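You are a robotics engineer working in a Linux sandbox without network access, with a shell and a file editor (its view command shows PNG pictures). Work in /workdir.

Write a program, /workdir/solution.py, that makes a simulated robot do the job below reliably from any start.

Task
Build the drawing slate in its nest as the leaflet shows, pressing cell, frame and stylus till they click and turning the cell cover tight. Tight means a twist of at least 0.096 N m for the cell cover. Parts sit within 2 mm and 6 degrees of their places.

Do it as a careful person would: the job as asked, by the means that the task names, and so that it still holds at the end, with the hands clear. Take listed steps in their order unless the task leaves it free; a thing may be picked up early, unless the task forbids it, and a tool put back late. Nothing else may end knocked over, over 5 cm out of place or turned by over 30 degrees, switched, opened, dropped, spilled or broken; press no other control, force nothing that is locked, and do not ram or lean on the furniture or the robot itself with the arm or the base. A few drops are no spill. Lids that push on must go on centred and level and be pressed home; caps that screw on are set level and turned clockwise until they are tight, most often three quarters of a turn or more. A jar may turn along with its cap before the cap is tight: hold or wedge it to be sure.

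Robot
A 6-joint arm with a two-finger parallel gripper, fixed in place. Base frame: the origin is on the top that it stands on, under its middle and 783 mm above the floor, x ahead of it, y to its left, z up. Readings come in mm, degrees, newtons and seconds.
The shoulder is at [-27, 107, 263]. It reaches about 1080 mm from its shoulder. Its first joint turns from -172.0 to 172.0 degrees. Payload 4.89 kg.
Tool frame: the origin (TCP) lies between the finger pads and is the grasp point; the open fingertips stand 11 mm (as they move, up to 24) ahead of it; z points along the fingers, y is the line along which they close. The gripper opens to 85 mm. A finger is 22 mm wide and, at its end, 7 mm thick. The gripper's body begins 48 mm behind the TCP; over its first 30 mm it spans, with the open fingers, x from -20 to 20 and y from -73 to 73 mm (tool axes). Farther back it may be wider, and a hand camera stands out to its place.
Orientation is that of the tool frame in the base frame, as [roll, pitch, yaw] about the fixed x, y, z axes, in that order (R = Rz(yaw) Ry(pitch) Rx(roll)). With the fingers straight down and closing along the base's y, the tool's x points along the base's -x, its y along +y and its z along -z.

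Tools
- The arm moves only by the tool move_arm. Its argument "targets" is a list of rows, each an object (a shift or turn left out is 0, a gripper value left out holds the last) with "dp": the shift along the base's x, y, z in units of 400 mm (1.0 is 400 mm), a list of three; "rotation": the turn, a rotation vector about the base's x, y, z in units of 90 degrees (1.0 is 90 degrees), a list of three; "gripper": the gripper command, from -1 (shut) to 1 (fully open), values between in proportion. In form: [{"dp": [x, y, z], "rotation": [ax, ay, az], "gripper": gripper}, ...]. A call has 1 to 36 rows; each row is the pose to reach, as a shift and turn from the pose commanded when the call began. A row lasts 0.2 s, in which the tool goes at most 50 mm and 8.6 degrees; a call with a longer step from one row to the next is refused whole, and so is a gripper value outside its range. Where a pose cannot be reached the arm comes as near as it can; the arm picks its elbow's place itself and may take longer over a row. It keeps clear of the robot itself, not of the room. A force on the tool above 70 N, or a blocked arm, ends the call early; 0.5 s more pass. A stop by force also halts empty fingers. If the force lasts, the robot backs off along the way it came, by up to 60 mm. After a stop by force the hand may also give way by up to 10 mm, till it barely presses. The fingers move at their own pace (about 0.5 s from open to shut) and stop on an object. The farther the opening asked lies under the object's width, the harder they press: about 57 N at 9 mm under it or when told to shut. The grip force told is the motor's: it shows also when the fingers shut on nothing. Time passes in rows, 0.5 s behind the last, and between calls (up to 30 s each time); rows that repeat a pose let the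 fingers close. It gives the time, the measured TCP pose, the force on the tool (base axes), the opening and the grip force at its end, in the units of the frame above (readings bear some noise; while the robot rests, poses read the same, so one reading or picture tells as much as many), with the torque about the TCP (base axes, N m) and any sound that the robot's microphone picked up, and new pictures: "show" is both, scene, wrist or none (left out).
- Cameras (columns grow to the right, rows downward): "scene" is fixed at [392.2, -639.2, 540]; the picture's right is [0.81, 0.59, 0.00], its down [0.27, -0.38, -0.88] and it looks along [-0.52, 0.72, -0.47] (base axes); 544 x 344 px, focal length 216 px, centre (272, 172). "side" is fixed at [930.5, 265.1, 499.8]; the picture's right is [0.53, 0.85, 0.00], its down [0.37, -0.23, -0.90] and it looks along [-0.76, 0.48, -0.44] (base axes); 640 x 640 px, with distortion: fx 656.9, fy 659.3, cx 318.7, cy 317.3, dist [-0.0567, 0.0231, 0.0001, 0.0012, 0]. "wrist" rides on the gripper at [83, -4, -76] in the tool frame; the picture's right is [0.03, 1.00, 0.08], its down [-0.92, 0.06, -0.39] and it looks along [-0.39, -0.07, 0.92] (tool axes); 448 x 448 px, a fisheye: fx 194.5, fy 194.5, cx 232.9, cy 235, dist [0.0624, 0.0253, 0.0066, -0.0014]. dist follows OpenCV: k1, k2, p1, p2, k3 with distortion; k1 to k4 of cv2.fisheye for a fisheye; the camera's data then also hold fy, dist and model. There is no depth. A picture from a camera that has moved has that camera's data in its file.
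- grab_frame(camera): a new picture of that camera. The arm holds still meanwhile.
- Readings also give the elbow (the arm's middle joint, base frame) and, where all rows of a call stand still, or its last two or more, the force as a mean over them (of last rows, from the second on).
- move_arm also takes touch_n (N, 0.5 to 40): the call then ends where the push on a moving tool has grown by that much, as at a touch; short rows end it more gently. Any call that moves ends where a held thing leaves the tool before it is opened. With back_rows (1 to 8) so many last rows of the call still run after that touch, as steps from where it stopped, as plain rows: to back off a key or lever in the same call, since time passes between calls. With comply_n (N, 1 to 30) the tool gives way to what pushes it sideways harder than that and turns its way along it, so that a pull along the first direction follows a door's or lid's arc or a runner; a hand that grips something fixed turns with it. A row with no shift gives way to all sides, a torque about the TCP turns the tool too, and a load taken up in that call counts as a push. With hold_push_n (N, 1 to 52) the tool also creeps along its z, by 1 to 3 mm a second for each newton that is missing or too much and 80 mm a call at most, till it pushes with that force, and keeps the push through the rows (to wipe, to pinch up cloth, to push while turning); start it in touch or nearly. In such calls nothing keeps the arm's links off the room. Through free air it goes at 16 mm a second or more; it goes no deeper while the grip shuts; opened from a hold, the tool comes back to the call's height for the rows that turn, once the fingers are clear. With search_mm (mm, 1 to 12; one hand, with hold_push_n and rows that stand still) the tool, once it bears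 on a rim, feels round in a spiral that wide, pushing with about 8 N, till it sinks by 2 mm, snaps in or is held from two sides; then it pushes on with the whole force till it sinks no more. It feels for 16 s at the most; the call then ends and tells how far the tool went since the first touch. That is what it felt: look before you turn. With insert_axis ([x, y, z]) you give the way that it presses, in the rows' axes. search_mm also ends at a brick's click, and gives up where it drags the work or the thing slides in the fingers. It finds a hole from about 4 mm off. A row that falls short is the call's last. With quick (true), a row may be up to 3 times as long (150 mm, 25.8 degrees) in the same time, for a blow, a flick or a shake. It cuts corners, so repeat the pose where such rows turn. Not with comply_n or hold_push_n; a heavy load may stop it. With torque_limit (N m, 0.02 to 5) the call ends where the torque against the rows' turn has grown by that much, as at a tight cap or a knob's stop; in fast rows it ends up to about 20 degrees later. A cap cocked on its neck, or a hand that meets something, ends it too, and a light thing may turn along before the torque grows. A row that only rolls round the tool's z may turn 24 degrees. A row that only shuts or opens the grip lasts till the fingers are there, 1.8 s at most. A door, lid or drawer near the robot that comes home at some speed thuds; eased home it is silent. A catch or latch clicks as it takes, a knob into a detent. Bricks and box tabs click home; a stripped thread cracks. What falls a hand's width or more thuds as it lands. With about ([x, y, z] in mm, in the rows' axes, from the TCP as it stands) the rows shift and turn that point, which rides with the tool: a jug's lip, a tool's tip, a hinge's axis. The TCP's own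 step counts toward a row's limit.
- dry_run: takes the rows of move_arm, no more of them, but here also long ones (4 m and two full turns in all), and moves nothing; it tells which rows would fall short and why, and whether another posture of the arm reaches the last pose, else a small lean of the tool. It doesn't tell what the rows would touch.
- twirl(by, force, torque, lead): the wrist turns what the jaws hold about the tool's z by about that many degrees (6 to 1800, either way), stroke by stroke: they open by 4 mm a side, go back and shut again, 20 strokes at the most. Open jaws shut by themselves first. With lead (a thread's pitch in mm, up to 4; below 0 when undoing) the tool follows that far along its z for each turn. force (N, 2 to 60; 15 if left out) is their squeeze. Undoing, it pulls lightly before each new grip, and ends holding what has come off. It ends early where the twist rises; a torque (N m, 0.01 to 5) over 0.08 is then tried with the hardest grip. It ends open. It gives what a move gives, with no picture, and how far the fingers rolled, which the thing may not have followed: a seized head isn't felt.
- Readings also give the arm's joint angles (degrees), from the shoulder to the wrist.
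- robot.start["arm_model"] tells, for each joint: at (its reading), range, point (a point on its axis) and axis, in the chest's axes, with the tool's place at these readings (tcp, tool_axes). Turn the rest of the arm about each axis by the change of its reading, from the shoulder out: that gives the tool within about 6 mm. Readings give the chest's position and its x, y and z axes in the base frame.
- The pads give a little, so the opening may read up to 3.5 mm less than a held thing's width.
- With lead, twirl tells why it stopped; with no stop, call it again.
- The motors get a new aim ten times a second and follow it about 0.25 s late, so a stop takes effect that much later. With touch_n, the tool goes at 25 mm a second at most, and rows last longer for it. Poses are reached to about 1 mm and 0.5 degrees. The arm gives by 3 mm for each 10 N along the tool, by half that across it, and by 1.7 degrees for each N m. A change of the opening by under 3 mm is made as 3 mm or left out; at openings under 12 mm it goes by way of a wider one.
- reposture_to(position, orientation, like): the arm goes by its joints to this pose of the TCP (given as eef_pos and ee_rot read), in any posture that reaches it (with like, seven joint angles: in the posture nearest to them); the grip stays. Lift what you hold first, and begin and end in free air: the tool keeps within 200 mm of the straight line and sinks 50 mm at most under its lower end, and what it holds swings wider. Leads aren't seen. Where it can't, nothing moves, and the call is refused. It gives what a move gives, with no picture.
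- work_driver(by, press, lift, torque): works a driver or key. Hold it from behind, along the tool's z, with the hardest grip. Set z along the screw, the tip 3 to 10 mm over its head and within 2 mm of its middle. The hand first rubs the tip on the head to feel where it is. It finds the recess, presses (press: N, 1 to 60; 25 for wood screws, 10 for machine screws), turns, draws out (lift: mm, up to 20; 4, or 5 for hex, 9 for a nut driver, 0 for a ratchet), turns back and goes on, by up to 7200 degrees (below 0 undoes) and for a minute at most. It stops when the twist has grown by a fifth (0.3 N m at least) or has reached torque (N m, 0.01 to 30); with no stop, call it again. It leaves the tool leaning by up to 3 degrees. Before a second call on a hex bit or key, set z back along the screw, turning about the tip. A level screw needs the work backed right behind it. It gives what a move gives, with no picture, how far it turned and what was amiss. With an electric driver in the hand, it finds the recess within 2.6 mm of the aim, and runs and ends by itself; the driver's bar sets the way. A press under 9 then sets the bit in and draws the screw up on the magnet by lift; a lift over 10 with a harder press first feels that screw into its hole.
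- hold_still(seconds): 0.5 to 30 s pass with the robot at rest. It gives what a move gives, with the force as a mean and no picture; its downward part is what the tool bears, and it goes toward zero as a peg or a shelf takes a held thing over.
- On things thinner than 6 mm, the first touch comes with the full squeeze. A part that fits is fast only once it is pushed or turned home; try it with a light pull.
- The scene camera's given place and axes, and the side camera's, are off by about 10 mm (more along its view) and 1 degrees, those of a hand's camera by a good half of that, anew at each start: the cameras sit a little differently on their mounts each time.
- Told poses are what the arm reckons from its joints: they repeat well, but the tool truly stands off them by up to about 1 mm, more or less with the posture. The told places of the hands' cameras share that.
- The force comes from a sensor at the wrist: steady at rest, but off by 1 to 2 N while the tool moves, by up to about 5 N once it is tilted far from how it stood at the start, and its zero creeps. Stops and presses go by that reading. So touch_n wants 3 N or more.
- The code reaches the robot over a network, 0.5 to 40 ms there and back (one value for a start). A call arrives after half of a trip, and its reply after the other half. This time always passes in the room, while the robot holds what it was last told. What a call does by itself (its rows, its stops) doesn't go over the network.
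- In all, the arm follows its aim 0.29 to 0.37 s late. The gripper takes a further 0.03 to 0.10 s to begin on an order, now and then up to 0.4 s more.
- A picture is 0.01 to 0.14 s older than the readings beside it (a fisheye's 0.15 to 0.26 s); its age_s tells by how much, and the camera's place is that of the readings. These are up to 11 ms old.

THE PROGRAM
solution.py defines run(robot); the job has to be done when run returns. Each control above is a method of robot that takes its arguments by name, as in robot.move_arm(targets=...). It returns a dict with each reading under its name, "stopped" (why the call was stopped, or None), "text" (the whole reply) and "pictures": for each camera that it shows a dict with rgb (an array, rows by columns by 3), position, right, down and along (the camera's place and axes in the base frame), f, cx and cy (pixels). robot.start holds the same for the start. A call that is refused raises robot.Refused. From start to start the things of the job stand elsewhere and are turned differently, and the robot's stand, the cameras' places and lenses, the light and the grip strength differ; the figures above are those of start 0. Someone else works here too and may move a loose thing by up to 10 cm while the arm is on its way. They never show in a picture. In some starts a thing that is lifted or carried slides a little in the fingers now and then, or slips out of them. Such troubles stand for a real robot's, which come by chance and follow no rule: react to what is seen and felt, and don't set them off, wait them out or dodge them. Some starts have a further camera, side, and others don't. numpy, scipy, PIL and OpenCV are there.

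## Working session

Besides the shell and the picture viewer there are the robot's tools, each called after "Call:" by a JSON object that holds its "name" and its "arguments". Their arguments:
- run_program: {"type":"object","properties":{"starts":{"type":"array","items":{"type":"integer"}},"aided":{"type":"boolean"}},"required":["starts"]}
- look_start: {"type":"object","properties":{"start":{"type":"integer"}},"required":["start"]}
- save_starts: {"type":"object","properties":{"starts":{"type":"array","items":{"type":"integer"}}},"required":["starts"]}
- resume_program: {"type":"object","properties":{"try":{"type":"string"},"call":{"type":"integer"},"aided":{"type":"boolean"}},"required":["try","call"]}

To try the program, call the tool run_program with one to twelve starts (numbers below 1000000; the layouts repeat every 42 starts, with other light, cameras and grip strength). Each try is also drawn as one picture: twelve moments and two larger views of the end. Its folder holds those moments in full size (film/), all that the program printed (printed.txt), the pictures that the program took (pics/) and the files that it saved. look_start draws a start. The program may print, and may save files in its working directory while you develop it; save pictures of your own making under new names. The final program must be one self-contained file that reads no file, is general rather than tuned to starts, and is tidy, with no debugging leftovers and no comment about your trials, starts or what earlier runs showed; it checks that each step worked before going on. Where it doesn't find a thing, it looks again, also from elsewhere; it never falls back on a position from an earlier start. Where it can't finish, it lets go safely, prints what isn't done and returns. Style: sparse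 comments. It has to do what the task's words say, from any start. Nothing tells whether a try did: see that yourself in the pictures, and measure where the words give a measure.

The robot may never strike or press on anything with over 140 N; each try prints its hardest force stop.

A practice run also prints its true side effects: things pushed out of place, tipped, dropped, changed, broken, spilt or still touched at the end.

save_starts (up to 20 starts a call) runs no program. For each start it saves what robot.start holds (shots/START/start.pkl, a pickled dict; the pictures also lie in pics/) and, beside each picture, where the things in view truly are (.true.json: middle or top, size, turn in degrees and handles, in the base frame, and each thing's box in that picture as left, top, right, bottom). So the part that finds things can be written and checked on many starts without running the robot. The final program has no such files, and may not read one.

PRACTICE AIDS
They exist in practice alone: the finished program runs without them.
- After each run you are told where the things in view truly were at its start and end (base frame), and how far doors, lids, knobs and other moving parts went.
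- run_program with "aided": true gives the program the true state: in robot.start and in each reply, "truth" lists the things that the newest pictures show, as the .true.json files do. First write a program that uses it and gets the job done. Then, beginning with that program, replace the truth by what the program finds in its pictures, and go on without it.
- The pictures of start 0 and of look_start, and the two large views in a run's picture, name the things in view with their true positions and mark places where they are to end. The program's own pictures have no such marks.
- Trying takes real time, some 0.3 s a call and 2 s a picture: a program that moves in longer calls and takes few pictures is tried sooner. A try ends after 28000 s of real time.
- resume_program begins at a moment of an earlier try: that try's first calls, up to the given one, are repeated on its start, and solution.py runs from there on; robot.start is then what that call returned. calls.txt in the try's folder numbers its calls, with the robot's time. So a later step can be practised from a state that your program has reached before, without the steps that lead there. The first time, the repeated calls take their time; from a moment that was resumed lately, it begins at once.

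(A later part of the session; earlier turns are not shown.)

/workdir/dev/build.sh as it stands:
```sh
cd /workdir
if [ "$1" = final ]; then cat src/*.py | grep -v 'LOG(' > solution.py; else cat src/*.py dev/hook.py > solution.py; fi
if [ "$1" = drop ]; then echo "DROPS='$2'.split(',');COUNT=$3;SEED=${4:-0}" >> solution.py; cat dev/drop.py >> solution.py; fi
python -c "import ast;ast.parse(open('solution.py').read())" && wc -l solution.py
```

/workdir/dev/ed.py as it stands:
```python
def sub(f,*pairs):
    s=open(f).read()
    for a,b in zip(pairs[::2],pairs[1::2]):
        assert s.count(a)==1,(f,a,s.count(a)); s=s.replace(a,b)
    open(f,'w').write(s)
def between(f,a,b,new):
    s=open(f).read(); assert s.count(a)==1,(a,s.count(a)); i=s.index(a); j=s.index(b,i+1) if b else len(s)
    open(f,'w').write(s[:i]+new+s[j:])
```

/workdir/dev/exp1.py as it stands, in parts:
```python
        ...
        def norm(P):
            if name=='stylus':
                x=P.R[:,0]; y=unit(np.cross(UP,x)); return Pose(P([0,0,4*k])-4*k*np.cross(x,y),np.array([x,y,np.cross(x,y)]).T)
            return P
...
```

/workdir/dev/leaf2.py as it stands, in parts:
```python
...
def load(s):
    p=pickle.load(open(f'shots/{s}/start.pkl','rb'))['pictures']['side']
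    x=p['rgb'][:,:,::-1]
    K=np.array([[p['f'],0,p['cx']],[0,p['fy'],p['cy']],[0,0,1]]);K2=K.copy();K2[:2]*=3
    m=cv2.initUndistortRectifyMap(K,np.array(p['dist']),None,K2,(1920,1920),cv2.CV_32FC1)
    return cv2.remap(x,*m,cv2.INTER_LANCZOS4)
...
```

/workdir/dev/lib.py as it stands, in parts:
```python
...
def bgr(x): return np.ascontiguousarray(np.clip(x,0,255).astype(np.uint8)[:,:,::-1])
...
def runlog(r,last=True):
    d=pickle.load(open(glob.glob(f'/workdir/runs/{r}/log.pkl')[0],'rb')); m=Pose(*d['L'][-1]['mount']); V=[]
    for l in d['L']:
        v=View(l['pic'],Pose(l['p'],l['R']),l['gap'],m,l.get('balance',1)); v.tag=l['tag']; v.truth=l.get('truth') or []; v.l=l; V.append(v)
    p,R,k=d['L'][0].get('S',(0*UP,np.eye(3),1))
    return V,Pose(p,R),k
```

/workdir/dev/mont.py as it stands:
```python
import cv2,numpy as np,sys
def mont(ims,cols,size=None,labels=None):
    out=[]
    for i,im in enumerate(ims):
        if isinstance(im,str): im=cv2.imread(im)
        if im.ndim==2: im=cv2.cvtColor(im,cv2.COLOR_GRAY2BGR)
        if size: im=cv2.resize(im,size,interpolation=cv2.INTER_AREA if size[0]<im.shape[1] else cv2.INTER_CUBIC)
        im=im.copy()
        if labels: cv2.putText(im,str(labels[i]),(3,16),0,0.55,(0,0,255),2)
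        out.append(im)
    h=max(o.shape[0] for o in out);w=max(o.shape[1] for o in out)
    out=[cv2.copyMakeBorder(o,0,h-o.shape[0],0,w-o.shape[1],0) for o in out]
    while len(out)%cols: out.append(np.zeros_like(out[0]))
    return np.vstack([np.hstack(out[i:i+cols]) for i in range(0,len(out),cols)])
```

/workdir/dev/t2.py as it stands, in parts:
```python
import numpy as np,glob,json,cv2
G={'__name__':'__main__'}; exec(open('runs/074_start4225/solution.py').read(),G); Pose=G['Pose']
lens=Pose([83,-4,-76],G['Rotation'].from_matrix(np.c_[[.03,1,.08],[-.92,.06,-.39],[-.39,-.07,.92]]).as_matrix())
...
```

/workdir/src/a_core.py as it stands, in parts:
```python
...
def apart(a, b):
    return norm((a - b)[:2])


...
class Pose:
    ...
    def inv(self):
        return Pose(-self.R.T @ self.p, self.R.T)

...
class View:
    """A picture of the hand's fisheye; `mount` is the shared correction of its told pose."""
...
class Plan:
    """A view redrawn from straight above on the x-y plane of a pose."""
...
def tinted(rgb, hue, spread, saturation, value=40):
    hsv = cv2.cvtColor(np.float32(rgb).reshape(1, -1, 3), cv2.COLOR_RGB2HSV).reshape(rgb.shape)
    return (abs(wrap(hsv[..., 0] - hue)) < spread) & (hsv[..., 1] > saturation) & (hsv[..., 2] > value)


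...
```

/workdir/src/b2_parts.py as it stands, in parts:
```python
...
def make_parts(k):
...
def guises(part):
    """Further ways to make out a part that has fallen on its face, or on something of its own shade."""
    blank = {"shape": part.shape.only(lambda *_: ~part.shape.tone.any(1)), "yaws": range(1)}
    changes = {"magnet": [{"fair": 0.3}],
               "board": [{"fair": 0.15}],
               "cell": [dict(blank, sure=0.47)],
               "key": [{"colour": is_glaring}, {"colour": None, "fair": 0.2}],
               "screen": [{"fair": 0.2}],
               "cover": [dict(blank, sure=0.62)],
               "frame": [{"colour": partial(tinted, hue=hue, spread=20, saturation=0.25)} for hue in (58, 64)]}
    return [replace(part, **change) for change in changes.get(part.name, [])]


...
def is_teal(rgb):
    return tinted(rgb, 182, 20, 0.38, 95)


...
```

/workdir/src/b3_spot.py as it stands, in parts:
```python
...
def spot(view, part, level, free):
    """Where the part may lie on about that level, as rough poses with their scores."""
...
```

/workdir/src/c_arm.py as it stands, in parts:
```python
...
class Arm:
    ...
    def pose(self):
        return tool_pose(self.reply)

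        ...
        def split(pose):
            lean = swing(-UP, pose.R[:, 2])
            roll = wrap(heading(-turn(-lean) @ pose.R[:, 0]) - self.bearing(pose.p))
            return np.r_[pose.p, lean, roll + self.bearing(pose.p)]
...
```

```bash
cd /workdir && cat src/b3_spot.py && cat > dev/t.py <<'EOF'
import numpy as np,glob,json,cv2
P=np.array([228,-343,2.]); ims=[]
fs=sorted(glob.glob('runs/079_start8408/pics/*wrist.png'),key=lambda f:int(f.split('/')[-1].split('_')[0]))
print(len(fs))
for f in fs:
    j=json.load(open(f[:-3]+'json')); v=np.array([j['right'],j['down'],j['along']])@(P-j['position'])
    if np.linalg.norm(v)>230: continue
    th=np.arctan2(np.hypot(*v[:2]),v[2]); u=v[:2]/np.hypot(*v[:2])*th*j['f']*(1+.06*th*th)+[j['cx'],j['cy']]
    im=cv2.resize(cv2.getRectSubPix(cv2.imread(f),(180,180),tuple(map(float,u))),(300,300),interpolation=cv2.INTER_CUBIC)
    cv2.putText(im,f.split('/')[-1][:4],(3,16),0,.6,(255,255,255),2); ims.append(im)
print(len(ims)); ims=ims[:8]; ims+=[ims[0]*0]*(8-len(ims))
cv2.imwrite('v/a.png',np.vstack([np.hstack(ims[i:i+4]) for i in (0,4)]))
EOF
python dev/t.py
```

```text
# ---------------------------------------------------------------- spotting parts

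def sweep(plan, shape, yaws):
    """How well a shape's upper edges match at each place of a plan, and at which yaw."""
    smooth = cv2.GaussianBlur(plan.rgb if shape.tone.any() else plan.rgb @ VIVID, (0, 0), 0.7)
    slopes = np.stack([cv2.Sobel(smooth, -1, *order, scale=0.25) for order in ((1, 0), (0, 1))])
    size = np.sqrt((slopes ** 2).sum((0, 3))) + 10
    tones, kinds, counts = np.unique(shape.tone, axis=0, return_inverse=True, return_counts=True)
    maps, scores, pad, n = {}, [], int(60 / plan.step), len(size)
    for yaw in yaws:
        sums = np.zeros((len(tones), n, n), np.float32)
        for (point, _, *faces), kind in zip(shape.edges @ turn([0, 0, yaw]).T, kinds.ravel()):
            way, tone = round(heading(sum(faces)) / 15) % 24, np.float32(unit(tones[kind]))
            if (way, kind) not in maps:
                across, along = np.tensordot(np.float32(turn([0, 0, 180 - 15 * way])[:2, :2]), slopes, 1)
                step = (across @ tone if tone.any() else norm(across, axis=-1)) - 0.7 * norm(along, axis=-1)
                maps[way, kind] = np.pad(np.maximum(-0.2, step / size) * plan.clear / np.float32(counts[kind]), pad)
            column, row = np.int32(np.round(point[:2] / plan.step)) + pad
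            sums[kind] += maps[way, kind][row:row + n, column:column + n]
        scores.append(np.sqrt(np.maximum(sums, 0)).mean(0) ** 2)
    return np.max(scores, 0), np.array(yaws)[np.argmax(scores, 0)]


def spot(view, part, level, free):
    """Where the part may lie on about that level, as rough poses with their scores."""
    shape = part.shape.only(lambda x, y, z: part.shape.shown(1e4 * UP)[0])
    top = part.size[2] * 0.7 if part.colour else shape.edges[:, 0, 2].mean()
    height = view.pose.p[2] - level - top
    plan = Plan(view, Pose([*view.pose.p[:2], level + top]), 2.2 * height, height / 160)
    plan.clear &= free(part, view.pose.p, plan.points)
    results = []
    if part.colour:
        mask = cv2.medianBlur(np.uint8(part.colour(plan.rgb)), 3)
        for operation in (cv2.MORPH_CLOSE, cv2.MORPH_OPEN):
            mask = cv2.morphologyEx(mask, operation, disc(1.9 / plan.step))
        area = part.size[0] * part.size[1]
        for blob in blobs(plan, mask > 0, area / 8, area * 4):
            miss = min(abs(np.log(np.sort(p.size[:2]) / (blob.width, blob.length))).sum() for p in part.postures())
            results.append((np.exp(-0.7 * miss), Pose(blob.p - top * UP, turn([0, 0, blob.yaw]))))
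        return sorted(results, key=lambda result: -result[0])

    def share(mask, size):
        return cv2.blur(np.float32(mask), (int(size / plan.step) | 1,) * 2)
    scores, yaws = sweep(plan, shape.only(lambda x, y, z: np.arange(len(x)) % (len(x) // 90 + 1) == 0), part.yaws)
    if part.name == "board":
        scores *= share(is_green(plan.rgb), 28) > 0.15
    elif part.name == "key":
        scores *= share(is_orange(plan.rgb), 8) > 0.85
    else:
        scores *= share(is_grey(plan.rgb), part.size[1] * 0.6) > 0.85
        scores *= (part.name == "cover") | (share(is_yellow(plan.rgb), 30) < 0.35)
    for _ in range(4):
        _, score, _, cell = cv2.minMaxLoc(scores)
        results.append((score, Pose(plan.place(cell) - top * UP, turn([0, 0, yaws[cell[::-1]]]))))
        cv2.circle(scores, cell, int(12 / plan.step), 0, -1)
    return [result for result in results if result[0] > part.fair / 2]


def levelled(part, pose):
    """The same pose, but with no roll about the stylus's own axis."""
    if part.name != "stylus":
        return pose
    side = unit(np.cross(UP, pose.R[:, 0]))
    R = np.array([pose.R[:, 0], side, np.cross(pose.R[:, 0], side)]).T
    return Pose(pose(UP * part.size[2] / 2) - R[:, 2] * part.size[2] / 2, R)


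def polish(views, part, pose):
    """Fits a part from close by; a tilt is taken only where it plainly fits better."""
    flat, flat_found = refine(views, part.shape, pose, (1.5, 1.5, 0, 4))
    free, free_found = refine(views, part.shape, pose, (1.5, 1.5, 6, 4))
    if part.size[0] > 80 or free_found.mean() > flat_found.mean() + 0.08:
        return levelled(part, free), free_found
    return flat, flat_found


def propped(views, part, pose, found):
    """Tries whether a part that matches poorly leans on something."""
    middle = pose(UP * part.size[2] / 2)
    ray = unit(views[0].pose.p - middle)
    poses = [Pose(middle + rise * ray, turn(tilt * turn([0, 0, way])[0]) @ pose.R) @ Pose(-UP * part.size[2] / 2)
             for tilt in (10, 20, 32, 45) for way in range(0, 360, 30) for rise in range(-6, 7, 2)]
    leaning, better = refine(views, part.shape, search(views, part.shape, poses, 2, 1)[0], (1.5, 1.5, 8, 8))
    return (leaning, better) if better.mean() > max(0.55, found.mean() + 0.12) else (pose, found)


def measure(views, part, rough):
    """The posture, pose and match of a part that the first of several views has spotted."""
    def best(shape, poses, reach):
        return search(views, shape, poses, reach, 1)[0]
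    ray = (rough.p - views[0].pose.p) / (rough.p - views[0].pose.p)[2]
    levels = [rough.shifted(ray * rise) for rise in range(-14, 21, 2)]
    if part.name == "frame":
        starts = [(part, refine(views, part.shape, rough @ spun(yaw), (4, 6, 8, 5), part.colour, (14, 14, 10, 7, 4))[0])
                  for yaw in part.yaws]
    elif part.name == "stylus":
        slants = [q @ Pose(R=turn([0, angle, 0])) for q in levels for angle in range(-15, 16, 5)]
        axis, _ = polish(views, part, best(part.shape, slants, 3))
        ends = part.shape.only(lambda x, y, z: abs(x) > 0.38 * part.size[0])
        starts = [(part, best(ends, [axis @ spun(yaw, (x, 0, 0)) for x in range(-25, 26)], 0)) for yaw in part.yaws]
    else:
        starts = []
        for posture in part.postures():
            yaws = posture.yaws if part.falls or part.colour else [0]
            starts.append((posture, best(posture.shape, [q @ spun(yaw) for q in levels for yaw in yaws], 2)))
    if part.name == "screen":
        starts.append((part, refine(views, part.shape, starts[0][1], (4, 6, 10, 5), None, (12, 12, 9, 6, 4))[0]))
    results = [(posture, *polish(views, posture, pose)) for posture, pose in starts]
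    if part.size[0] < 80 and all(found.mean() < 0.68 for _, _, found in results):
        results = [(result[0], *propped(views, *result)) for result in results]
    return max(results, key=lambda r: r[2].mean() + search(views, r[0].shape, [r[1]], 0, 1)[1])


def sag(view, part, pose):
    """How far a held part has slid down from a pose; the fingers' shadow may spoil its colours."""
    shape = part.shape + Shape(part.shape.edges, part.shape.traits * [1, 0, 0, 0])
    return max(np.arange(0, 7, 0.5), key=lambda z: search([view], shape, [pose.shifted(-z * UP)], 0, 1)[1] - z / 80)


def unevenness(view, pose):
    """How much the middle of a part differs from a smooth shading; a plus sign or a fin makes it large."""
    grid = corners(range(-5, 6), range(-5, 6), [1])
    shade = view.sample(view.project(pose(grid + 3 * UP))).mean(1)
    return np.std(shade - grid @ np.linalg.lstsq(grid, shade, rcond=None)[0]) / shade.mean()


def face_width(view, part, pose):
    """The share of a round part's width over which its top is evenly coloured."""
    rays = turn(np.outer(range(0, 360, 10), UP))[:, None, :, 0] * np.arange(0, 0.7, 0.01)[:, None]
    colours = view.sample(view.project(pose((rays + UP) * part.size)))[..., :2]
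    steps = norm(colours[:, 25:] - colours[:, :25].mean((0, 1)), axis=-1)
    radii = 0.25 + np.cumprod(steps < 16 + steps.max(1, keepdims=True) / 10, 1).sum(1) / 100
    return np.percentile(radii[:18] + radii[18:], 15)


def chamfer_vote(view, part, pose):
    """Positive where the outline of a lying part has its blunted corners at the end that the pose says."""
    ways = turn(np.outer(np.arange(0, 360, 3), UP))[:, :2, 0]

    def lopsidedness(outline):
        extent = (outline @ ways.T).max(0) + (outline @ ways.T).min(0)
        return extent - ways @ np.linalg.lstsq(ways, extent, rcond=None)[0]
    outlines = [view.project((pose @ spun(yaw))(part.shape.edges[:, 0])) for yaw in (0, 180)]
    middle = view.project(pose(UP * part.size[2] / 2))
    radii = (((np.vstack(outlines) - middle) @ ways.T).max(0) / np.maximum(ways @ ways.T, 1e-3)).min(1)
    offsets = np.arange(-3.5, 3.01, 0.25)
    reds = view.sample(middle + (radii[:, None] + offsets)[..., None] * ways[:, None])[..., 0]
    falls = np.maximum(0, -np.diff(reds)) ** 2
    radii += falls @ (offsets[1:] - 0.125) / (falls.sum(1) + 1e-6)
    said, other, seen = map(lopsidedness, outlines + [middle + radii[:, None] * ways])
    return (2 * seen - said - other) @ (said - other) / ((said - other) @ (said - other))

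112
21
```

View /workdir/v/a.png

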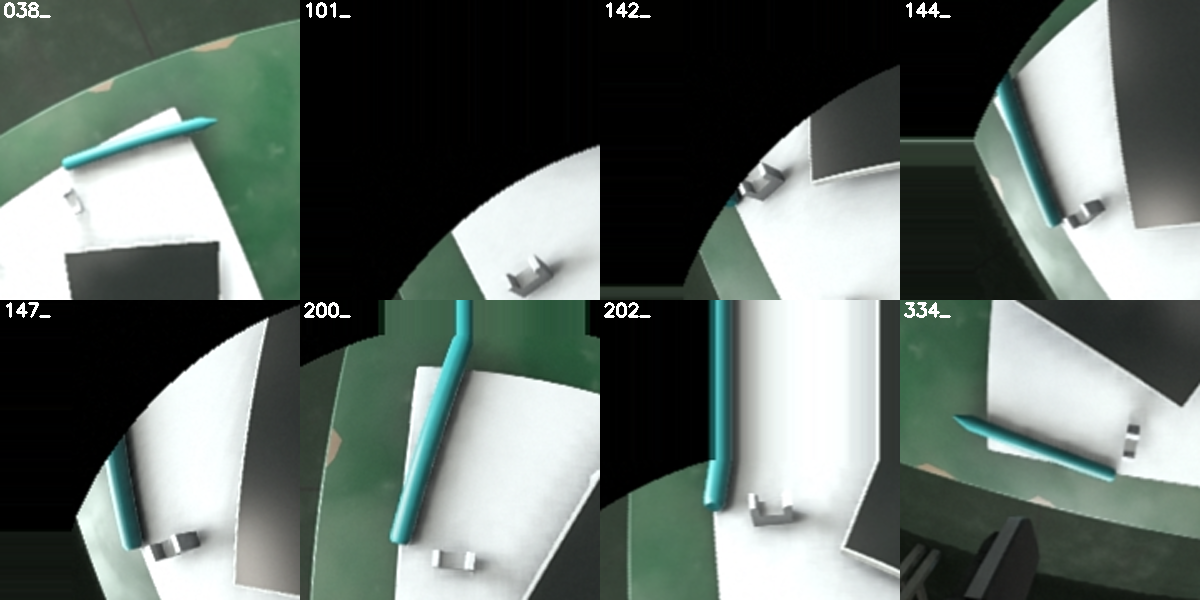

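```bash
cd /workdir && sh dev/build.sh && cat src/a_core.py | sed -n 100,228p && cat dev/lib.py | head -60
```

```text
1771 solution.py
    return Pose(reply["eef_pos"], Rotation.from_euler("xyz", reply["ee_rot"], degrees=True).as_matrix())


# ---------------------------------------------------------------- hand camera

class View:
    """A picture of the hand's fisheye; `mount` is the shared correction of its told pose."""

    def __init__(self, picture, tool, gap, mount, balance=1.0):
        u, _, v = np.linalg.svd(np.array([picture["right"], picture["down"], picture["along"]], float).T)
        self.told = Pose(picture["position"], u @ v)
        self.tool, self.gap, self.mount = tool, gap, mount
        self.rgb = np.float32(np.asarray(picture["rgb"]) * balance)
        self.focal = np.array([picture["f"], picture.get("fy", picture["f"])])
        self.centre = np.array([picture["cx"], picture["cy"]])
        self.angles = np.linspace(0, 1.6, 400)
        self.radii = self.angles * np.polyval(np.r_[np.asarray(picture["dist"])[::-1], 1], self.angles ** 2)
        self.clear = self._clear_mask()

    @property
    def pose(self):
        return self.told @ self.mount

    def project(self, points, pose=None):
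        q = (pose or self.pose).inv()(points)
        r = np.hypot(q[..., 0], q[..., 1]) + 1e-9
        radius = np.interp(np.arctan2(r, q[..., 2]), self.angles, self.radii)
        return q[..., :2] * (radius / r)[..., None] * self.focal + self.centre

    def rays(self, pixels):
        x = (np.asarray(pixels, float) - self.centre) / self.focal
        angle = np.interp(norm(x, axis=-1), self.radii, self.angles)[..., None]
        return np.concatenate([unit(x) * np.sin(angle), np.cos(angle)], -1) @ self.pose.R.T

    def on_level(self, pixels, z):
        rays, eye = self.rays(pixels), self.pose.p
        return eye + rays * (z - eye[2]) / np.minimum(rays[..., 2:], -0.05)

    def sample(self, pixels, image=None):
        pixels = np.asarray(pixels, np.float32)
        grid = pixels.reshape(-1, pixels.shape[-2], 2)
        out = cv2.remap(self.rgb if image is None else image, grid, None, cv2.INTER_LINEAR)
        return out.reshape(pixels.shape[:-1] + out.shape[2:])

    def sees(self, pixels):
        return self.sample(pixels, self.clear) > 0.99

    def _clear_mask(self):
        """One where neither the hand nor the lens's rim is in the picture."""
        lit = (cv2.blur(self.rgb.max(2), (5, 5)) > 16).astype(np.uint8)
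        mask = np.zeros(lit.shape, np.uint8)
        cv2.fillConvexPoly(mask, cv2.convexHull(cv2.findNonZero(lit)), 1)
        mask = cv2.erode(mask, np.ones((13, 13), np.uint8), borderValue=0)
        tip, half = tip_length(self.gap), self.gap / 2
        boxes = [((-40, 17), (y, y + 20), (-70, tip - 36)) for y in range(-80, 80, 20)]
        for side in (-1, 1):
            boxes.append(((-12, 12), (side * (half - 1), side * (half + 8.5)), (tip - 40, tip + 1)))
            boxes.append(((-12, 12), (side * half, side * (half + 16)), (tip - 40, tip - 6)))
        for box in boxes:
            outline = self.project(self.tool(corners(*box)))
            cv2.fillConvexPoly(mask, cv2.convexHull(np.int32(np.round(outline))), 0)
        return mask.astype(np.float32)


class Plan:
    """A view redrawn from straight above on the x-y plane of a pose."""

    def __init__(self, view, pose, size, step):
        self.pose, self.step = pose, step
        self.corner = -np.broadcast_to(np.asarray(size, float), 2) / 2
        columns, rows = np.int32(-2 * self.corner / step) + 1
        self.points = self.place(np.stack(np.meshgrid(np.arange(columns), np.arange(rows)), -1))
        pixels = view.project(self.points)
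        self.rgb, self.clear = view.sample(pixels), view.sees(pixels)

    def place(self, cells):
        xy = np.asarray(cells, float) * self.step + self.corner
        return self.pose(np.concatenate([xy, np.zeros_like(xy[..., :1])], -1))

    def cells(self, points):
        return (self.pose.inv()(points)[..., :2] - self.corner) / self.step


def tinted(rgb, hue, spread, saturation, value=40):
    hsv = cv2.cvtColor(np.float32(rgb).reshape(1, -1, 3), cv2.COLOR_RGB2HSV).reshape(rgb.shape)
    return (abs(wrap(hsv[..., 0] - hue)) < spread) & (hsv[..., 1] > saturation) & (hsv[..., 2] > value)


def white_balance(view):
    colours = view.rgb[view.clear > 0]
    greys = colours[(colours.min(1) > np.maximum(110, 0.72 * colours.max(1))) & (colours.max(1) < 245)]
    return np.median(greys.mean(1, keepdims=True) / greys, 0) if len(greys) > 500 else np.ones(3)


def disc(radius):
    return cv2.getStructuringElement(cv2.MORPH_ELLIPSE, (2 * int(radius) + 1,) * 2)


class Blob:
    """A connected patch of a plan, with its tightest rectangle in base coordinates."""

    def __init__(self, plan, mask):
        self.mask = mask
        box = plan.place(cv2.boxPoints(cv2.minAreaRect(cv2.findNonZero(np.uint8(mask)))))
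        short, long = sorted((box[1] - box[0], box[2] - box[1]), key=np.linalg.norm)
        self.p, self.yaw = box.mean(0), heading(long)
        self.length, self.width = norm(long) + plan.step, norm(short) + plan.step


def blobs(plan, mask, least, most):
    count, labels, stats, _ = cv2.connectedComponentsWithStats(np.uint8(mask & plan.clear))
    return [Blob(plan, labels == i) for i in range(1, count) if least < stats[i, 4] * plan.step ** 2 < most]


def spot_nest(view):
    """Rough pose of the slate's back: a blue oblong with an orange border."""
    plan = Plan(view, Pose([*view.pose.p[:2], 10]), 1400, 2.5)
    blue = cv2.morphologyEx(np.uint8(tinted(plan.rgb, 218, 28, 0.42)), cv2.MORPH_CLOSE, disc(2)) > 0
    orange = tinted(plan.rgb, 38, 32, 0.2)
    best, most = None, 0.5
    for blob in blobs(plan, blue, 6000, 20000):
        body = np.uint8(blob.mask)
        border = orange[cv2.dilate(body, disc(6)) > cv2.dilate(body, disc(2))].mean()
        if border > most and 120 < blob.length < 180 and 70 < blob.width < 120:
            yaw = heading(blob.p) + wrap(blob.yaw - heading(blob.p), 180)
            best, most = Pose(blob.p - 8 * UP, turn([0, 0, yaw])), border
    return best


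import sys,glob,pickle,os,re
sys.path.insert(0,'/workdir/dev')
from mont import mont
for f in sorted(glob.glob('/workdir/src/*.py')): exec(compile(open(f).read(),f,'exec'))
np.set_printoptions(suppress=True,precision=2,linewidth=200)
def survey(s):
    f=sorted(g for g in glob.glob(f'/workdir/runs/*_start{s}/log.pkl') if 9<=int(g.split('/')[-2][:3])<=SURV)[-1]
    d=pickle.load(open(f,'rb')); m=Pose(); V=[]
    for l in d['L']:
        v=View(l['pic'],Pose(l['p'],l['R']),l['gap'],m); v.tag=l['tag']; v.truth=l['truth']; v.l=l; V.append(v)
    return V,Pose(*d['S']),m
SURV=13
def truth(V,name):
    for v in V:
        t=[t for t in v.truth if t['name']==name]
        if t: return t
def bgr(x): return np.ascontiguousarray(np.clip(x,0,255).astype(np.uint8)[:,:,::-1])
def mosaic(V,S,step=1.5):
    acc=0;w=0
    for v in V:
        if v.tag in('over','nest'):
            P=Plan(v,S@Pose([-110,-50,0]),(760,500),step)
            G=P.place(np.stack(np.meshgrid(np.arange(P.rgb.shape[1]),np.arange(P.rgb.shape[0])),-1))
            k=(P.clear+1e-9)*(200/np.linalg.norm(G-v.pose.p,axis=-1))**30
            acc=acc+P.rgb*k[...,None];w=w+k[...,None]
    return bgr((acc/w)[::-1])
def close0():
    L=pickle.load(open('/workdir/runs/006_start0/log.pkl','rb')); x=np.load('/workdir/dev/x0.npy'); m=Pose(x[:3],turn(x[3:])); V=[]
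    for l in L:
        v=View(l['pic'],tool_pose(dict(eef_pos=l['p'],ee_rot=l['rot'])),l['gap'],m); v.tag=l['tag']; v.truth=l['truth']; v.l=l; V.append(v)
    return V,m
class Zoom:
    """perspective crop aimed at a point"""
    def __init__(s,v,P,size,n=400,up=None):
        d=unit(np.array(P,float)-v.pose.p); ex=unit(np.cross(d,UP if up is None else up)); ey=np.cross(d,ex)
        s.v=v; s.P=np.array(P,float); s.R=np.array([ex,ey,d]).T; s.k=n/size; s.n=n
        g=(np.arange(n)-(n-1)/2)/s.k; X,Y=np.meshgrid(g,g)
        uv=v.project(s.P+X[...,None]*ex+Y[...,None]*ey).astype(np.float32)
        s.im=bgr(cv2.remap(v.rgb,uv,None,cv2.INTER_CUBIC))
    def px(s,Q):
        q=(np.asarray(Q,float)-s.v.pose.p)@s.R; D=np.linalg.norm(s.P-s.v.pose.p)
        return q[...,:2]/q[...,2:]*D*s.k+(s.n-1)/2
    def dots(s,Q,c=(0,0,255),r=1):
        for p in s.px(Q).reshape(-1,2): cv2.circle(s.im,(int(p[0]*8),int(p[1]*8)),int(r*8),c,-1,cv2.LINE_AA,3)
        return s
def cal(s):
    V,S,m=survey(s); p,R,k,m.p,m.R=pickle.load(open('/workdir/dev/cal.pkl','rb'))[s]
    g=white_balance([v for v in V if v.tag=='nest'][0])
    for v in V: v.clear=v._clear_mask(); v.rgb=np.float32(v.rgb*g)
    return V,Pose(p,R),k
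def runlog(r,last=True):
    d=pickle.load(open(glob.glob(f'/workdir/runs/{r}/log.pkl')[0],'rb')); m=Pose(*d['L'][-1]['mount']); V=[]
    for l in d['L']:
        v=View(l['pic'],Pose(l['p'],l['R']),l['gap'],m,l.get('balance',1)); v.tag=l['tag']; v.truth=l.get('truth') or []; v.l=l; V.append(v)
    p,R,k=d['L'][0].get('S',(0*UP,np.eye(3),1))
    return V,Pose(p,R),k
```

Call:
{"name": "run_program", "arguments": {"starts": [8408,8402,8405]}}

```text
start 8408: the program ran to its end; ended at 902 s after 494 calls; force stops 0; side effects: none; picture: runs/080_start8408/film.png
truly, at the start (base frame, mm): round magnet middle [441.0, -489.0, 8.0], turned -16.0 degrees; round magnet middle [517.0, -557.0, 8.0], turned 144.0 degrees; slate circuit board middle [397.0, -364.0, 9.0], turned -48.0 degrees; erase key middle [473.0, -587.0, -1.0], turned 6.0 degrees; lock slider middle [627.0, -644.0, 7.0], turned -90.0 degrees; screen panel middle [306.0, -302.0, 8.0], turned -60.0 degrees; coin cell middle [588.0, -626.0, 7.0], turned 158.0 degrees; slate frame middle [496.0, -250.0, 6.0], turned 89.0 degrees; cell cover middle [419.0, -550.0, 0.0], turned -60.0 degrees; stylus middle [228.0, -343.0, 2.0], turned -48.0 degrees; slate parts board middle [365.0, -301.0, 2.0], turned -37.0 degrees; small parts board middle [532.0, -573.0, -1.0], turned -43.0 degrees; slate back middle [595.0, -442.0, 7.0], turned -42.0 degrees
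truly, at the end (base frame, mm): round magnet middle [598.0, -444.0, 6.0], turned 69.0 degrees; round magnet middle [566.0, -415.0, 6.0], turned -149.0 degrees; slate circuit board middle [633.0, -476.0, 10.0], turned -39.0 degrees; erase key middle [622.0, -490.0, 15.0], turned 38.0 degrees; lock slider middle [582.0, -479.0, 11.0], turned -42.0 degrees; screen panel middle [582.0, -430.0, 11.0], turned -42.0 degrees; coin cell middle [643.0, -465.0, 11.0], turned 177.0 degrees; slate frame middle [595.0, -442.0, 16.0], turned -42.0 degrees; cell cover middle [643.0, -465.0, 21.0], turned -116.0 degrees; stylus middle [228.0, -343.0, 2.0], turned -48.0 degrees; slate back middle [595.0, -442.0, 7.0], turned -42.0 degrees; small parts board middle [532.0, -573.0, -1.0], turned -43.0 degrees; slate parts board middle [365.0, -301.0, 2.0], turned -37.0 degrees; slate leaflet middle [842.0, -648.0, 126.0], turned -42.0 degrees; battery middle [643.0, -119.0, 3.0], turned 142.0 degrees; toy handle number two middle [650.0, -109.0, -1.0], turned 142.0 degrees
Stopped: the stylus was not found. Not done: stylus.
troubles 0

start 8402: the program ran to its end; ended at 1000 s after 535 calls; force stops 0; side effects: none; picture: runs/080_start8402/film.png
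truly, at the start (base frame, mm): round magnet middle [469.0, -509.0, 15.0], turned 115.0 degrees; round magnet middle [624.0, -648.0, 15.0], turned -49.0 degrees; slate circuit board middle [432.0, -404.0, 15.0], turned 132.0 degrees; erase key middle [613.0, -310.0, 5.0], turned 75.0 degrees; lock slider middle [640.0, -601.0, 2.0], turned 142.0 degrees; screen panel middle [353.0, -319.0, 15.0], turned 128.0 degrees; coin cell middle [549.0, -578.0, 14.0], turned 155.0 degrees; slate frame middle [476.0, -217.0, 17.0], turned -92.0 degrees; cell cover middle [603.0, -701.0, 5.0], turned -35.0 degrees; stylus middle [256.0, -386.0, 2.0], turned 150.0 degrees; front shell middle [626.0, -90.0, 8.0], turned -38.0 degrees; battery middle [656.0, -125.0, 8.0], turned 144.0 degrees; toy handle number two middle [662.0, -116.0, 4.0], turned 144.0 degrees
truly, at the end (base frame, mm): round magnet middle [619.0, -453.0, 12.0], turned 151.0 degrees; round magnet middle [585.0, -424.0, 12.0], turned -148.0 degrees; slate circuit board middle [657.0, -485.0, 16.0], turned -40.0 degrees; erase key middle [645.0, -499.0, 22.0], turned 125.0 degrees; lock slider middle [604.0, -490.0, 18.0], turned 140.0 degrees; screen panel middle [602.0, -438.0, 18.0], turned 140.0 degrees; coin cell middle [667.0, -473.0, 17.0], turned 180.0 degrees; slate frame middle [616.0, -450.0, 23.0], turned -40.0 degrees; cell cover middle [668.0, -473.0, 28.0], turned -18.0 degrees; stylus middle [626.0, -410.0, 28.0], turned -40.0 degrees; slate back middle [616.0, -450.0, 13.0], turned -40.0 degrees; small parts board middle [566.0, -594.0, 5.0], turned -40.0 degrees; slate parts board middle [409.0, -332.0, 8.0], turned -46.0 degrees; slate leaflet middle [872.0, -655.0, 134.0], turned -40.0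 degrees; battery middle [656.0, -125.0, 8.0], turned 144.0 degrees; toy handle number two middle [662.0, -116.0, 4.0], turned 144.0 degrees
Trying the slider again: something is in the way beside the slider.
troubles 1

start 8405: the program ran to its end; ended at 1128 s after 618 calls; force stops 0; side effects: none; picture: runs/080_start8405/film.png
truly, at the start (base frame, mm): round magnet middle [176.0, 652.0, 16.0], turned -91.0 degrees; round magnet middle [210.0, 868.0, 16.0], turned -121.0 degrees; slate circuit board middle [124.0, 553.0, 16.0], turned -132.0 degrees; erase key middle [248.0, 801.0, 6.0], turned -146.0 degrees; lock slider middle [176.0, 629.0, 15.0], turned 173.0 degrees; screen panel middle [110.0, 436.0, 16.0], turned 66.0 degrees; coin cell middle [188.0, 757.0, 15.0], turned 58.0 degrees; slate frame middle [11.0, 542.0, 16.0], turned 133.0 degrees; cell cover middle [223.0, 889.0, 13.0], turned 75.0 degrees; stylus middle [61.0, 320.0, 4.0], turned -171.0 degrees
truly, at the end (base frame, mm): round magnet middle [42.0, 697.0, 13.0], turned -99.0 degrees; round magnet middle [45.0, 742.0, 13.0], turned -124.0 degrees; slate circuit board middle [50.0, 791.0, 17.0], turned 84.0 degrees; erase key middle [68.0, 789.0, 23.0], turned -76.0 degrees; lock slider middle [85.0, 750.0, 19.0], turned -95.0 degrees; screen panel middle [44.0, 720.0, 19.0], turned 85.0 degrees; coin cell middle [34.0, 793.0, 18.0], turned 89.0 degrees; slate frame middle [45.0, 738.0, 24.0], turned 84.0 degrees; cell cover middle [35.0, 793.0, 28.0], turned 32.0 degrees; stylus middle [7.0, 723.0, 29.0], turned 84.0 degrees; slate back middle [45.0, 738.0, 14.0], turned 84.0 degrees; small parts board middle [193.0, 785.0, 6.0], turned 81.0 degrees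; slate parts board middle [77.0, 488.0, 9.0], turned 83.0 degrees; battery middle [-245.0, 586.0, 9.0], turned -92.0 degrees; toy handle number two middle [-256.0, 587.0, 6.0], turned -92.0 degrees; front shell middle [-259.0, 874.0, 9.0], turned 77.0 degrees
Trying the stylus again: the stylus is off its seat.
troubles 1
```

```bash
cd /workdir && tail -12 runs/080_start8408/log.txt | cut -c1-200; echo; grep -n -A40 "inspect stylus" runs/080_start8405/log.txt | head -44 | cut -c1-200; cat > dev/t.py <<'EOF'
from lib import *
V,S,k=runlog('080_start8408'); P=np.array([228,-343,2.]); parts=make_parts(k); ims=[]
print(V[-1].l['balance'],len(V),S.inv()(P))
for i,v in enumerate(V):
    if apart(v.pose.p,P)<110:
        r=spot(v,parts['stylus'],S.p[2],lambda *a:True)
        print(i,v.pose.p-P,[(round(s,2),(q.p-P).round()) for s,q in r[:2]])
        pl=Plan(v,Pose(P),150,.5); m=is_teal(pl.rgb); a=bgr(pl.rgb); b=a.copy(); b[m]=(255,0,255); ims.append(np.vstack([a,b]))
cv2.imwrite('v/a.png',np.hstack(ims[-4:]))
EOF
python dev/t.py
```

```text
  787 #77 stroke 61 6.00 4.54 0.26 [0.6, 1.2, 0.6] -0.20 0.00
  788 #77 twist 0.10
  789 #77 twist 0.10
  791 #77 twist 0.20
  796 #77 brisk 17 -1.20
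  798 #77 twist 1.30
  799 #77 twist 1.40
  800 #77 twist 1.50
  802 #77 twist 1.60
  802 #77 turned 70.12 6.16 1.60 
  814 #77 press cover -0.41
  815 #77 HEIGHT cover -0.41 

135:  971 #103 inspect stylus [-413.65 -56.41 -8.98] -75.64 4.92 [0.73 0.66] False
136-  971 #103 choose 10.40 8.07 [12.1 0. 25.24] lean 0.00 yaw -0.10
137-  974 #104 pre [-0.1 -0.07 0.01] [0.72 0.65 0.72]
138-  989 #104 touched 2.18
139-  993 #104 grip [ 0.05 -0. -2.09] 0.03 39.00
140-  998 #104 carried 0.03
141- 1004 #105 poke 0 0 [-0.53 0.09 -0.53] slid 0.00
142: 1012 #107 inspect stylus [-16.92 36.52 17.1 ] 179.90 1.80 [0.81 0.76] False
143- 1012 #107 CHECK stylus [ 0.59 0.41 -0.18] -179.99 1.80
144- 1012 #107 TROUBLE stylus the stylus is off its seat
145: 1020 #109 inspect stylus [-16.86 36.52 17.09] -179.95 1.56 [0.84 0.79] False
146- 1020 #109 CHECK stylus [ 0.64 0.4 -0.18] -179.85 1.56
147- 1020 #109 choose 115.08 8.07 [ 0. 0. 25.24] lean 0.00 yaw 29.00
148- 1023 #110 pre [0.01 0.03 0.12] [0.83 0.78 0.76]
149- 1039 #110 grip [-0.34 -0. 1.6 ] -0.27 37.30
150- 1047 #110 shelved [ 0.1 -0.33 1.07]
151: 1057 #112 inspect stylus [-16.59 0.3 12.92] -150.45 0.45 [0.59 0.63] False
152- 1057 #112 choose 52.53 8.07 [ 0. 0. 25.24] lean 0.00 yaw -0.10
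153- 1064 #113 pre [-0.01 0.25 -0.44] [0.55 0.61 0.71]
154- 1073 #113 touched -0.30
155- 1077 #113 grip [ 0.08 -0. 0.4 ] -0.27 41.40
156- 1085 #113 carried -0.27
157- 1094 #114 poke 0 0 [ 0.31 0.17 -0.22] slid 0.00
158: 1104 #116 inspect stylus [-17.6 36.07 16.94] -0.34 0.32 [0.85 0.77] False
159- 1104 #116 CHECK stylus [-0.1 -0.04 -0.34] -0.24 0.32
160- 1111 #116 press stylus -0.83
161- 1113 #116 push 8 -1.13 
162- 1115 #116 push 14 -1.03 snap
163- 1119 #116 HEIGHT stylus -0.43 snap
[1.01 0.98 1.01] 106 [-339.47 -170.15    3.06]
11 [ 28.96  23.11 184.54] [(np.float64(0.96), array([ 1.,  1., -1.]))]
56 [ 82.35  33.59 137.65] [(np.float64(0.3), array([-20.,  23.,  -1.]))]
78 [  6.58  -3.07 138.24] [(np.float64(0.5), array([-18.,  19.,  -1.])), (np.float64(0.31), array([ 23., -27.,  -1.]))]
82 [ 23.5   69.83 184.84] [(np.float64(0.74), array([ 2., -0., -1.]))]
86 [  7.63  -5.02 137.96] [(np.float64(0.42), array([-20.,  21.,  -1.])), (np.float64(0.32), array([ 23., -27.,  -1.]))]
87 [ 25.2  -24.   138.06] [(np.float64(0.59), array([-14.,  15.,  -1.])), (np.float64(0.28), array([ 24., -28.,  -1.]))]
88 [ -8.81   9.8  137.94] [(np.float64(0.42), array([-21.,  22.,  -1.])), (np.float64(0.41), array([ 20., -24.,  -1.]))]
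92 [ 43.93 -44.19 184.75] [(np.float64(0.96), array([ 1., -0., -1.]))]
96 [ -2.59  -6.59 137.67] [(np.float64(0.47), array([-19.,  19.,  -1.])), (np.float64(0.4), array([ 20., -24.,  -1.]))]
100 [ 28.45   9.15 185.18] [(np.float64(0.98), array([-1., -0., -1.]))]
104 [ -1.29  -7.74 137.38] [(np.float64(0.45), array([-18.,  19.,  -1.])), (np.float64(0.33), array([ 23., -27.,  -1.]))]
```

View /workdir/v/a.png

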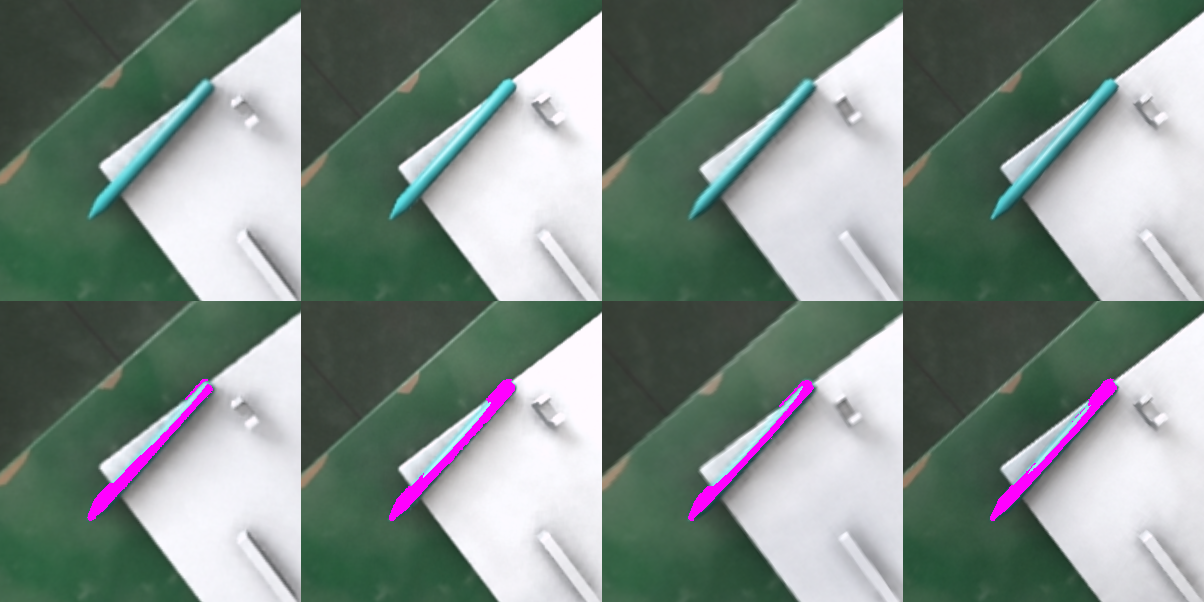

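```bash
cd /workdir && ls runs/*/log.pkl | wc -l && nproc && cat > dev/t.py <<'EOF'
from lib import *
from multiprocessing import Pool
pale=lambda rgb: is_teal(rgb)|tinted(rgb,182,20,0.2,150)
def one(f):
    r=f.split('/')[-2]; out=[]
    try:
        d=pickle.load(open(f,'rb'))
        if not isinstance(d['S'],list) or not d['S'] or not isinstance(d['S'][0],dict): return out
        m=Pose(*d['L'][-1]['mount']); p,R,k=d['L'][0]['S']
    except Exception as e: return out
    parts=make_parts(k); 
    for s in d['S']:
        if s['tag']!='inspect' or s['name'] not in('stylus','slider','key','frame'): continue
        l=d['L'][s['views'][0]]; v=View(l['pic'],Pose(l['p'],l['R']),l['gap'],m,l.get('balance',1)); part=parts[s['name']]
        def sc(part): return max([0]+[a for a,q in spot(v,part,s['p'][2],lambda *a:True) if apart(q.p,s['p'])<35])
        alt={'stylus':pale,'slider':lambda rgb: tinted(rgb,355,20,0.3)}.get(s['name'])
        out.append((s['name'],r,s['views'][0],sc(part),sc(replace(part,colour=alt)) if alt else 0))
    return out
if __name__=='__main__':
    cv2.setNumThreads(1)
    fs=[f for f in sorted(glob.glob('/workdir/runs/*/log.pkl')) if int(f.split('/')[-2][:3])>=20]
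    with Pool(4) as p: X=sum(p.map(one,fs),[])
    pickle.dump(X,open('/tmp/X.pkl','wb'))
    for n in('stylus','slider','key','frame'):
        x=sorted([a for a in X if a[0]==n],key=lambda a:a[3]); print(n,len(x),len({a[1].split('_')[1] for a in x}),np.percentile([a[3] for a in x],[1,5,25,50]),np.percentile([a[4] for a in x],[1,5,25,50]))
        print('  ',[(a[1],a[2],round(float(a[3]),2),round(float(a[4]),2)) for a in x[:6]])
        if n in('stylus','slider'): print('  alt',[(a[1],a[2],round(float(a[3]),2),round(float(a[4]),2)) for a in sorted(x,key=lambda a:a[4])[:6]])
EOF
timeout 550 python dev/t.py
```

```text
204
2
stylus 245 107 [0.49 0.8  0.87 0.9 ] [0.79 0.82 0.87 0.9 ]
   [('035_start25', 104, 0.42, 0.9), ('035_start25', 106, 0.45, 0.9), ('035_start25', 102, 0.49, 0.9), ('048_start61', 212, 0.5, 0.88), ('048_start52', 129, 0.54, 0.79), ('048_start67', 113, 0.57, 0.84)]
  alt [('080_start8405', 102, 0.76, 0.75), ('064_start55', 106, 0.77, 0.77), ('048_start52', 129, 0.54, 0.79), ('064_start55', 102, 0.79, 0.79), ('036_start28', 100, 0.77, 0.8), ('064_start42', 98, 0.8, 0.8)]
slider 304 111 [0.74 0.77 0.8  0.84] [0.74 0.77 0.79 0.82]
   [('040_start49', 126, 0.72, 0.72), ('034_start15', 50, 0.72, 0.72), ('069_start85', 70, 0.73, 0.73), ('035_start28', 58, 0.74, 0.74), ('033_start10', 54, 0.74, 0.74), ('048_start74', 55, 0.74, 0.74)]
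  alt [('040_start49', 126, 0.72, 0.72), ('034_start15', 50, 0.72, 0.72), ('069_start85', 70, 0.73, 0.73), ('035_start28', 58, 0.74, 0.74), ('033_start10', 54, 0.74, 0.74), ('048_start74', 55, 0.74, 0.74)]
key 332 111 [0.   0.18 0.82 0.89] [0. 0. 0. 0.]
   [('029_start16', 83, 0.0, 0.0), ('033_start10', 62, 0.0, 0.0), ('034_start14', 58, 0.0, 0.0), ('035_start25', 60, 0.0, 0.0), ('036_start34', 57, 0.0, 0.0), ('040_start50', 136, 0.0, 0.0)]
frame 447 111 [0.   0.73 0.92 0.94] [0. 0. 0. 0.]
   [('037_start49', 96, 0.0, 0.0), ('037_start49', 106, 0.0, 0.0), ('037_start49', 109, 0.0, 0.0), ('037_start49', 112, 0.0, 0.0), ('037_start49', 115, 0.0, 0.0), ('037_start49', 124, 0.0, 0.0)]
```

```bash
cd /workdir && cat > dev/t.py <<'EOF'
from lib import *
from multiprocessing import Pool
pale=lambda rgb: is_teal(rgb)|tinted(rgb,182,20,0.2,150)
def one(f):
    r=f.split('/')[-2]; out=[]
    try:
        d=pickle.load(open(f,'rb')); m=Pose(*d['L'][-1]['mount']); p,R,k=d['L'][0]['S']
        s=[s for s in d['S'] if s['name']=='stylus'][0]
    except Exception as e: return out
    if len(d['L'])<60: return out
    part=make_parts(k)['stylus']; S=Pose(p,R); res=[]
    for c in (is_teal,pale):
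        T=[0];F=[(0,0,0)]; area=0
        for i in range(8,15):
            l=d['L'][i]; v=View(l['pic'],Pose(l['p'],l['R']),l['gap'],m,l.get('balance',1)); area=max(area,c(v.rgb).mean())
            for a,q in spot(v,replace(part,colour=c),p[2],lambda *a:True):
                x,y,_=S.inv()(q.p)
                if apart(q.p,s['p'])<110: T.append(a)
                elif x<110 or y<-120: F.append((a,round(x),round(y)))
        res+=[max(T),max(F)[0],area*100]
    return [(r,*res,max(F)[1:])]
if __name__=='__main__':
    cv2.setNumThreads(1)
    fs=list({f.split('/')[-2].split('_')[1]:f for f in sorted(glob.glob('/workdir/runs/*/log.pkl')) if int(f.split('/')[-2][:3])>=20 and os.path.getsize(f)>4e7}.values())
    with Pool(2) as p: X=sum(p.map(one,fs),[])
    A=np.array([x[1:7] for x in X]); print(len(X)); print(np.percentile(A,[0,5,50,95,100],axis=0))
    for x in sorted(X,key=lambda x:x[4]-x[5])[:5]+sorted(X,key=lambda x:-x[6])[:3]: print(x[0],np.array(x[1:7]),x[7])
EOF
timeout 550 python dev/t.py
```

```text
105
[[0.37 0.   0.12 0.45 0.   0.13]
 [0.75 0.   0.27 0.76 0.   0.31]
 [0.84 0.   0.4  0.84 0.   0.44]
 [0.94 0.33 0.68 0.9  0.33 0.7 ]
 [0.98 0.4  4.59 0.97 0.45 4.68]]
080_start8402 [0.82 0.39 0.6  0.85 0.45 0.66] (-172, -112)
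069_start85 [0.85 0.4  0.37 0.85 0.4  0.42] (-195, -39)
077_start4225 [0.37 0.   0.12 0.45 0.   0.13] (0, 0)
034_start22 [0.87 0.34 4.59 0.8  0.34 4.68] (-444, -115)
065_start89 [0.81 0.35 0.61 0.81 0.35 0.68] (-178, -80)
034_start22 [0.87 0.34 4.59 0.8  0.34 4.68] (-444, -115)
034_start12 [0.91 0.   0.98 0.91 0.   1.02] (0, 0)
049_start96 [0.95 0.   0.92 0.97 0.   0.98] (0, 0)
```

```bash
cd /workdir && cat > dev/e.py <<'EOF'
from ed import *
sub('src/b2_parts.py','''    return tinted(rgb, 182, 20, 0.38, 95)
''','''    return tinted(rgb, 182, 20, 0.38, 95) | tinted(rgb, 182, 20, 0.2, 150)
''','''               "cover": [dict(blank, sure=0.62)],
''','''               "cover": [dict(blank, sure=0.62)],
               "stylus": [{"colour": partial(tinted, hue=182, spread=14, saturation=0.3), "fair": 0.35}],
''')
EOF
python dev/e.py; cat > dev/t.py <<'EOF'
import numpy as np,glob,json,cv2
ims=[]
for run,P in (('079_start8402',[668,-473,28.]),('079_start8405',[35,793,28.])):
    fs=sorted(glob.glob(f'runs/{run}/pics/*wrist.png'),key=lambda f:int(f.split('/')[-1].split('_')[0]))
    row=[]
    for f in fs[-19:-8]:
        j=json.load(open(f[:-3]+'json')); v=np.array([j['right'],j['down'],j['along']])@(np.array(P)-j['position'])
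        th=np.arctan2(np.hypot(*v[:2]),v[2]); u=v[:2]/np.hypot(*v[:2])*th*j['f']*(1+.06*th*th)+[j['cx'],j['cy']]
        im=cv2.resize(cv2.getRectSubPix(cv2.imread(f),(100,100),tuple(map(float,u))),(200,200),interpolation=cv2.INTER_CUBIC)
        cv2.putText(im,f.split('/')[-1][:4],(3,16),0,.6,(0,0,255),2); row.append(im)
    ims.append(np.hstack(row[2:5]+row[8:11]))
cv2.imwrite('v/a.png',np.vstack(ims))
EOF
python dev/t.py
```

```text
(no output)
```

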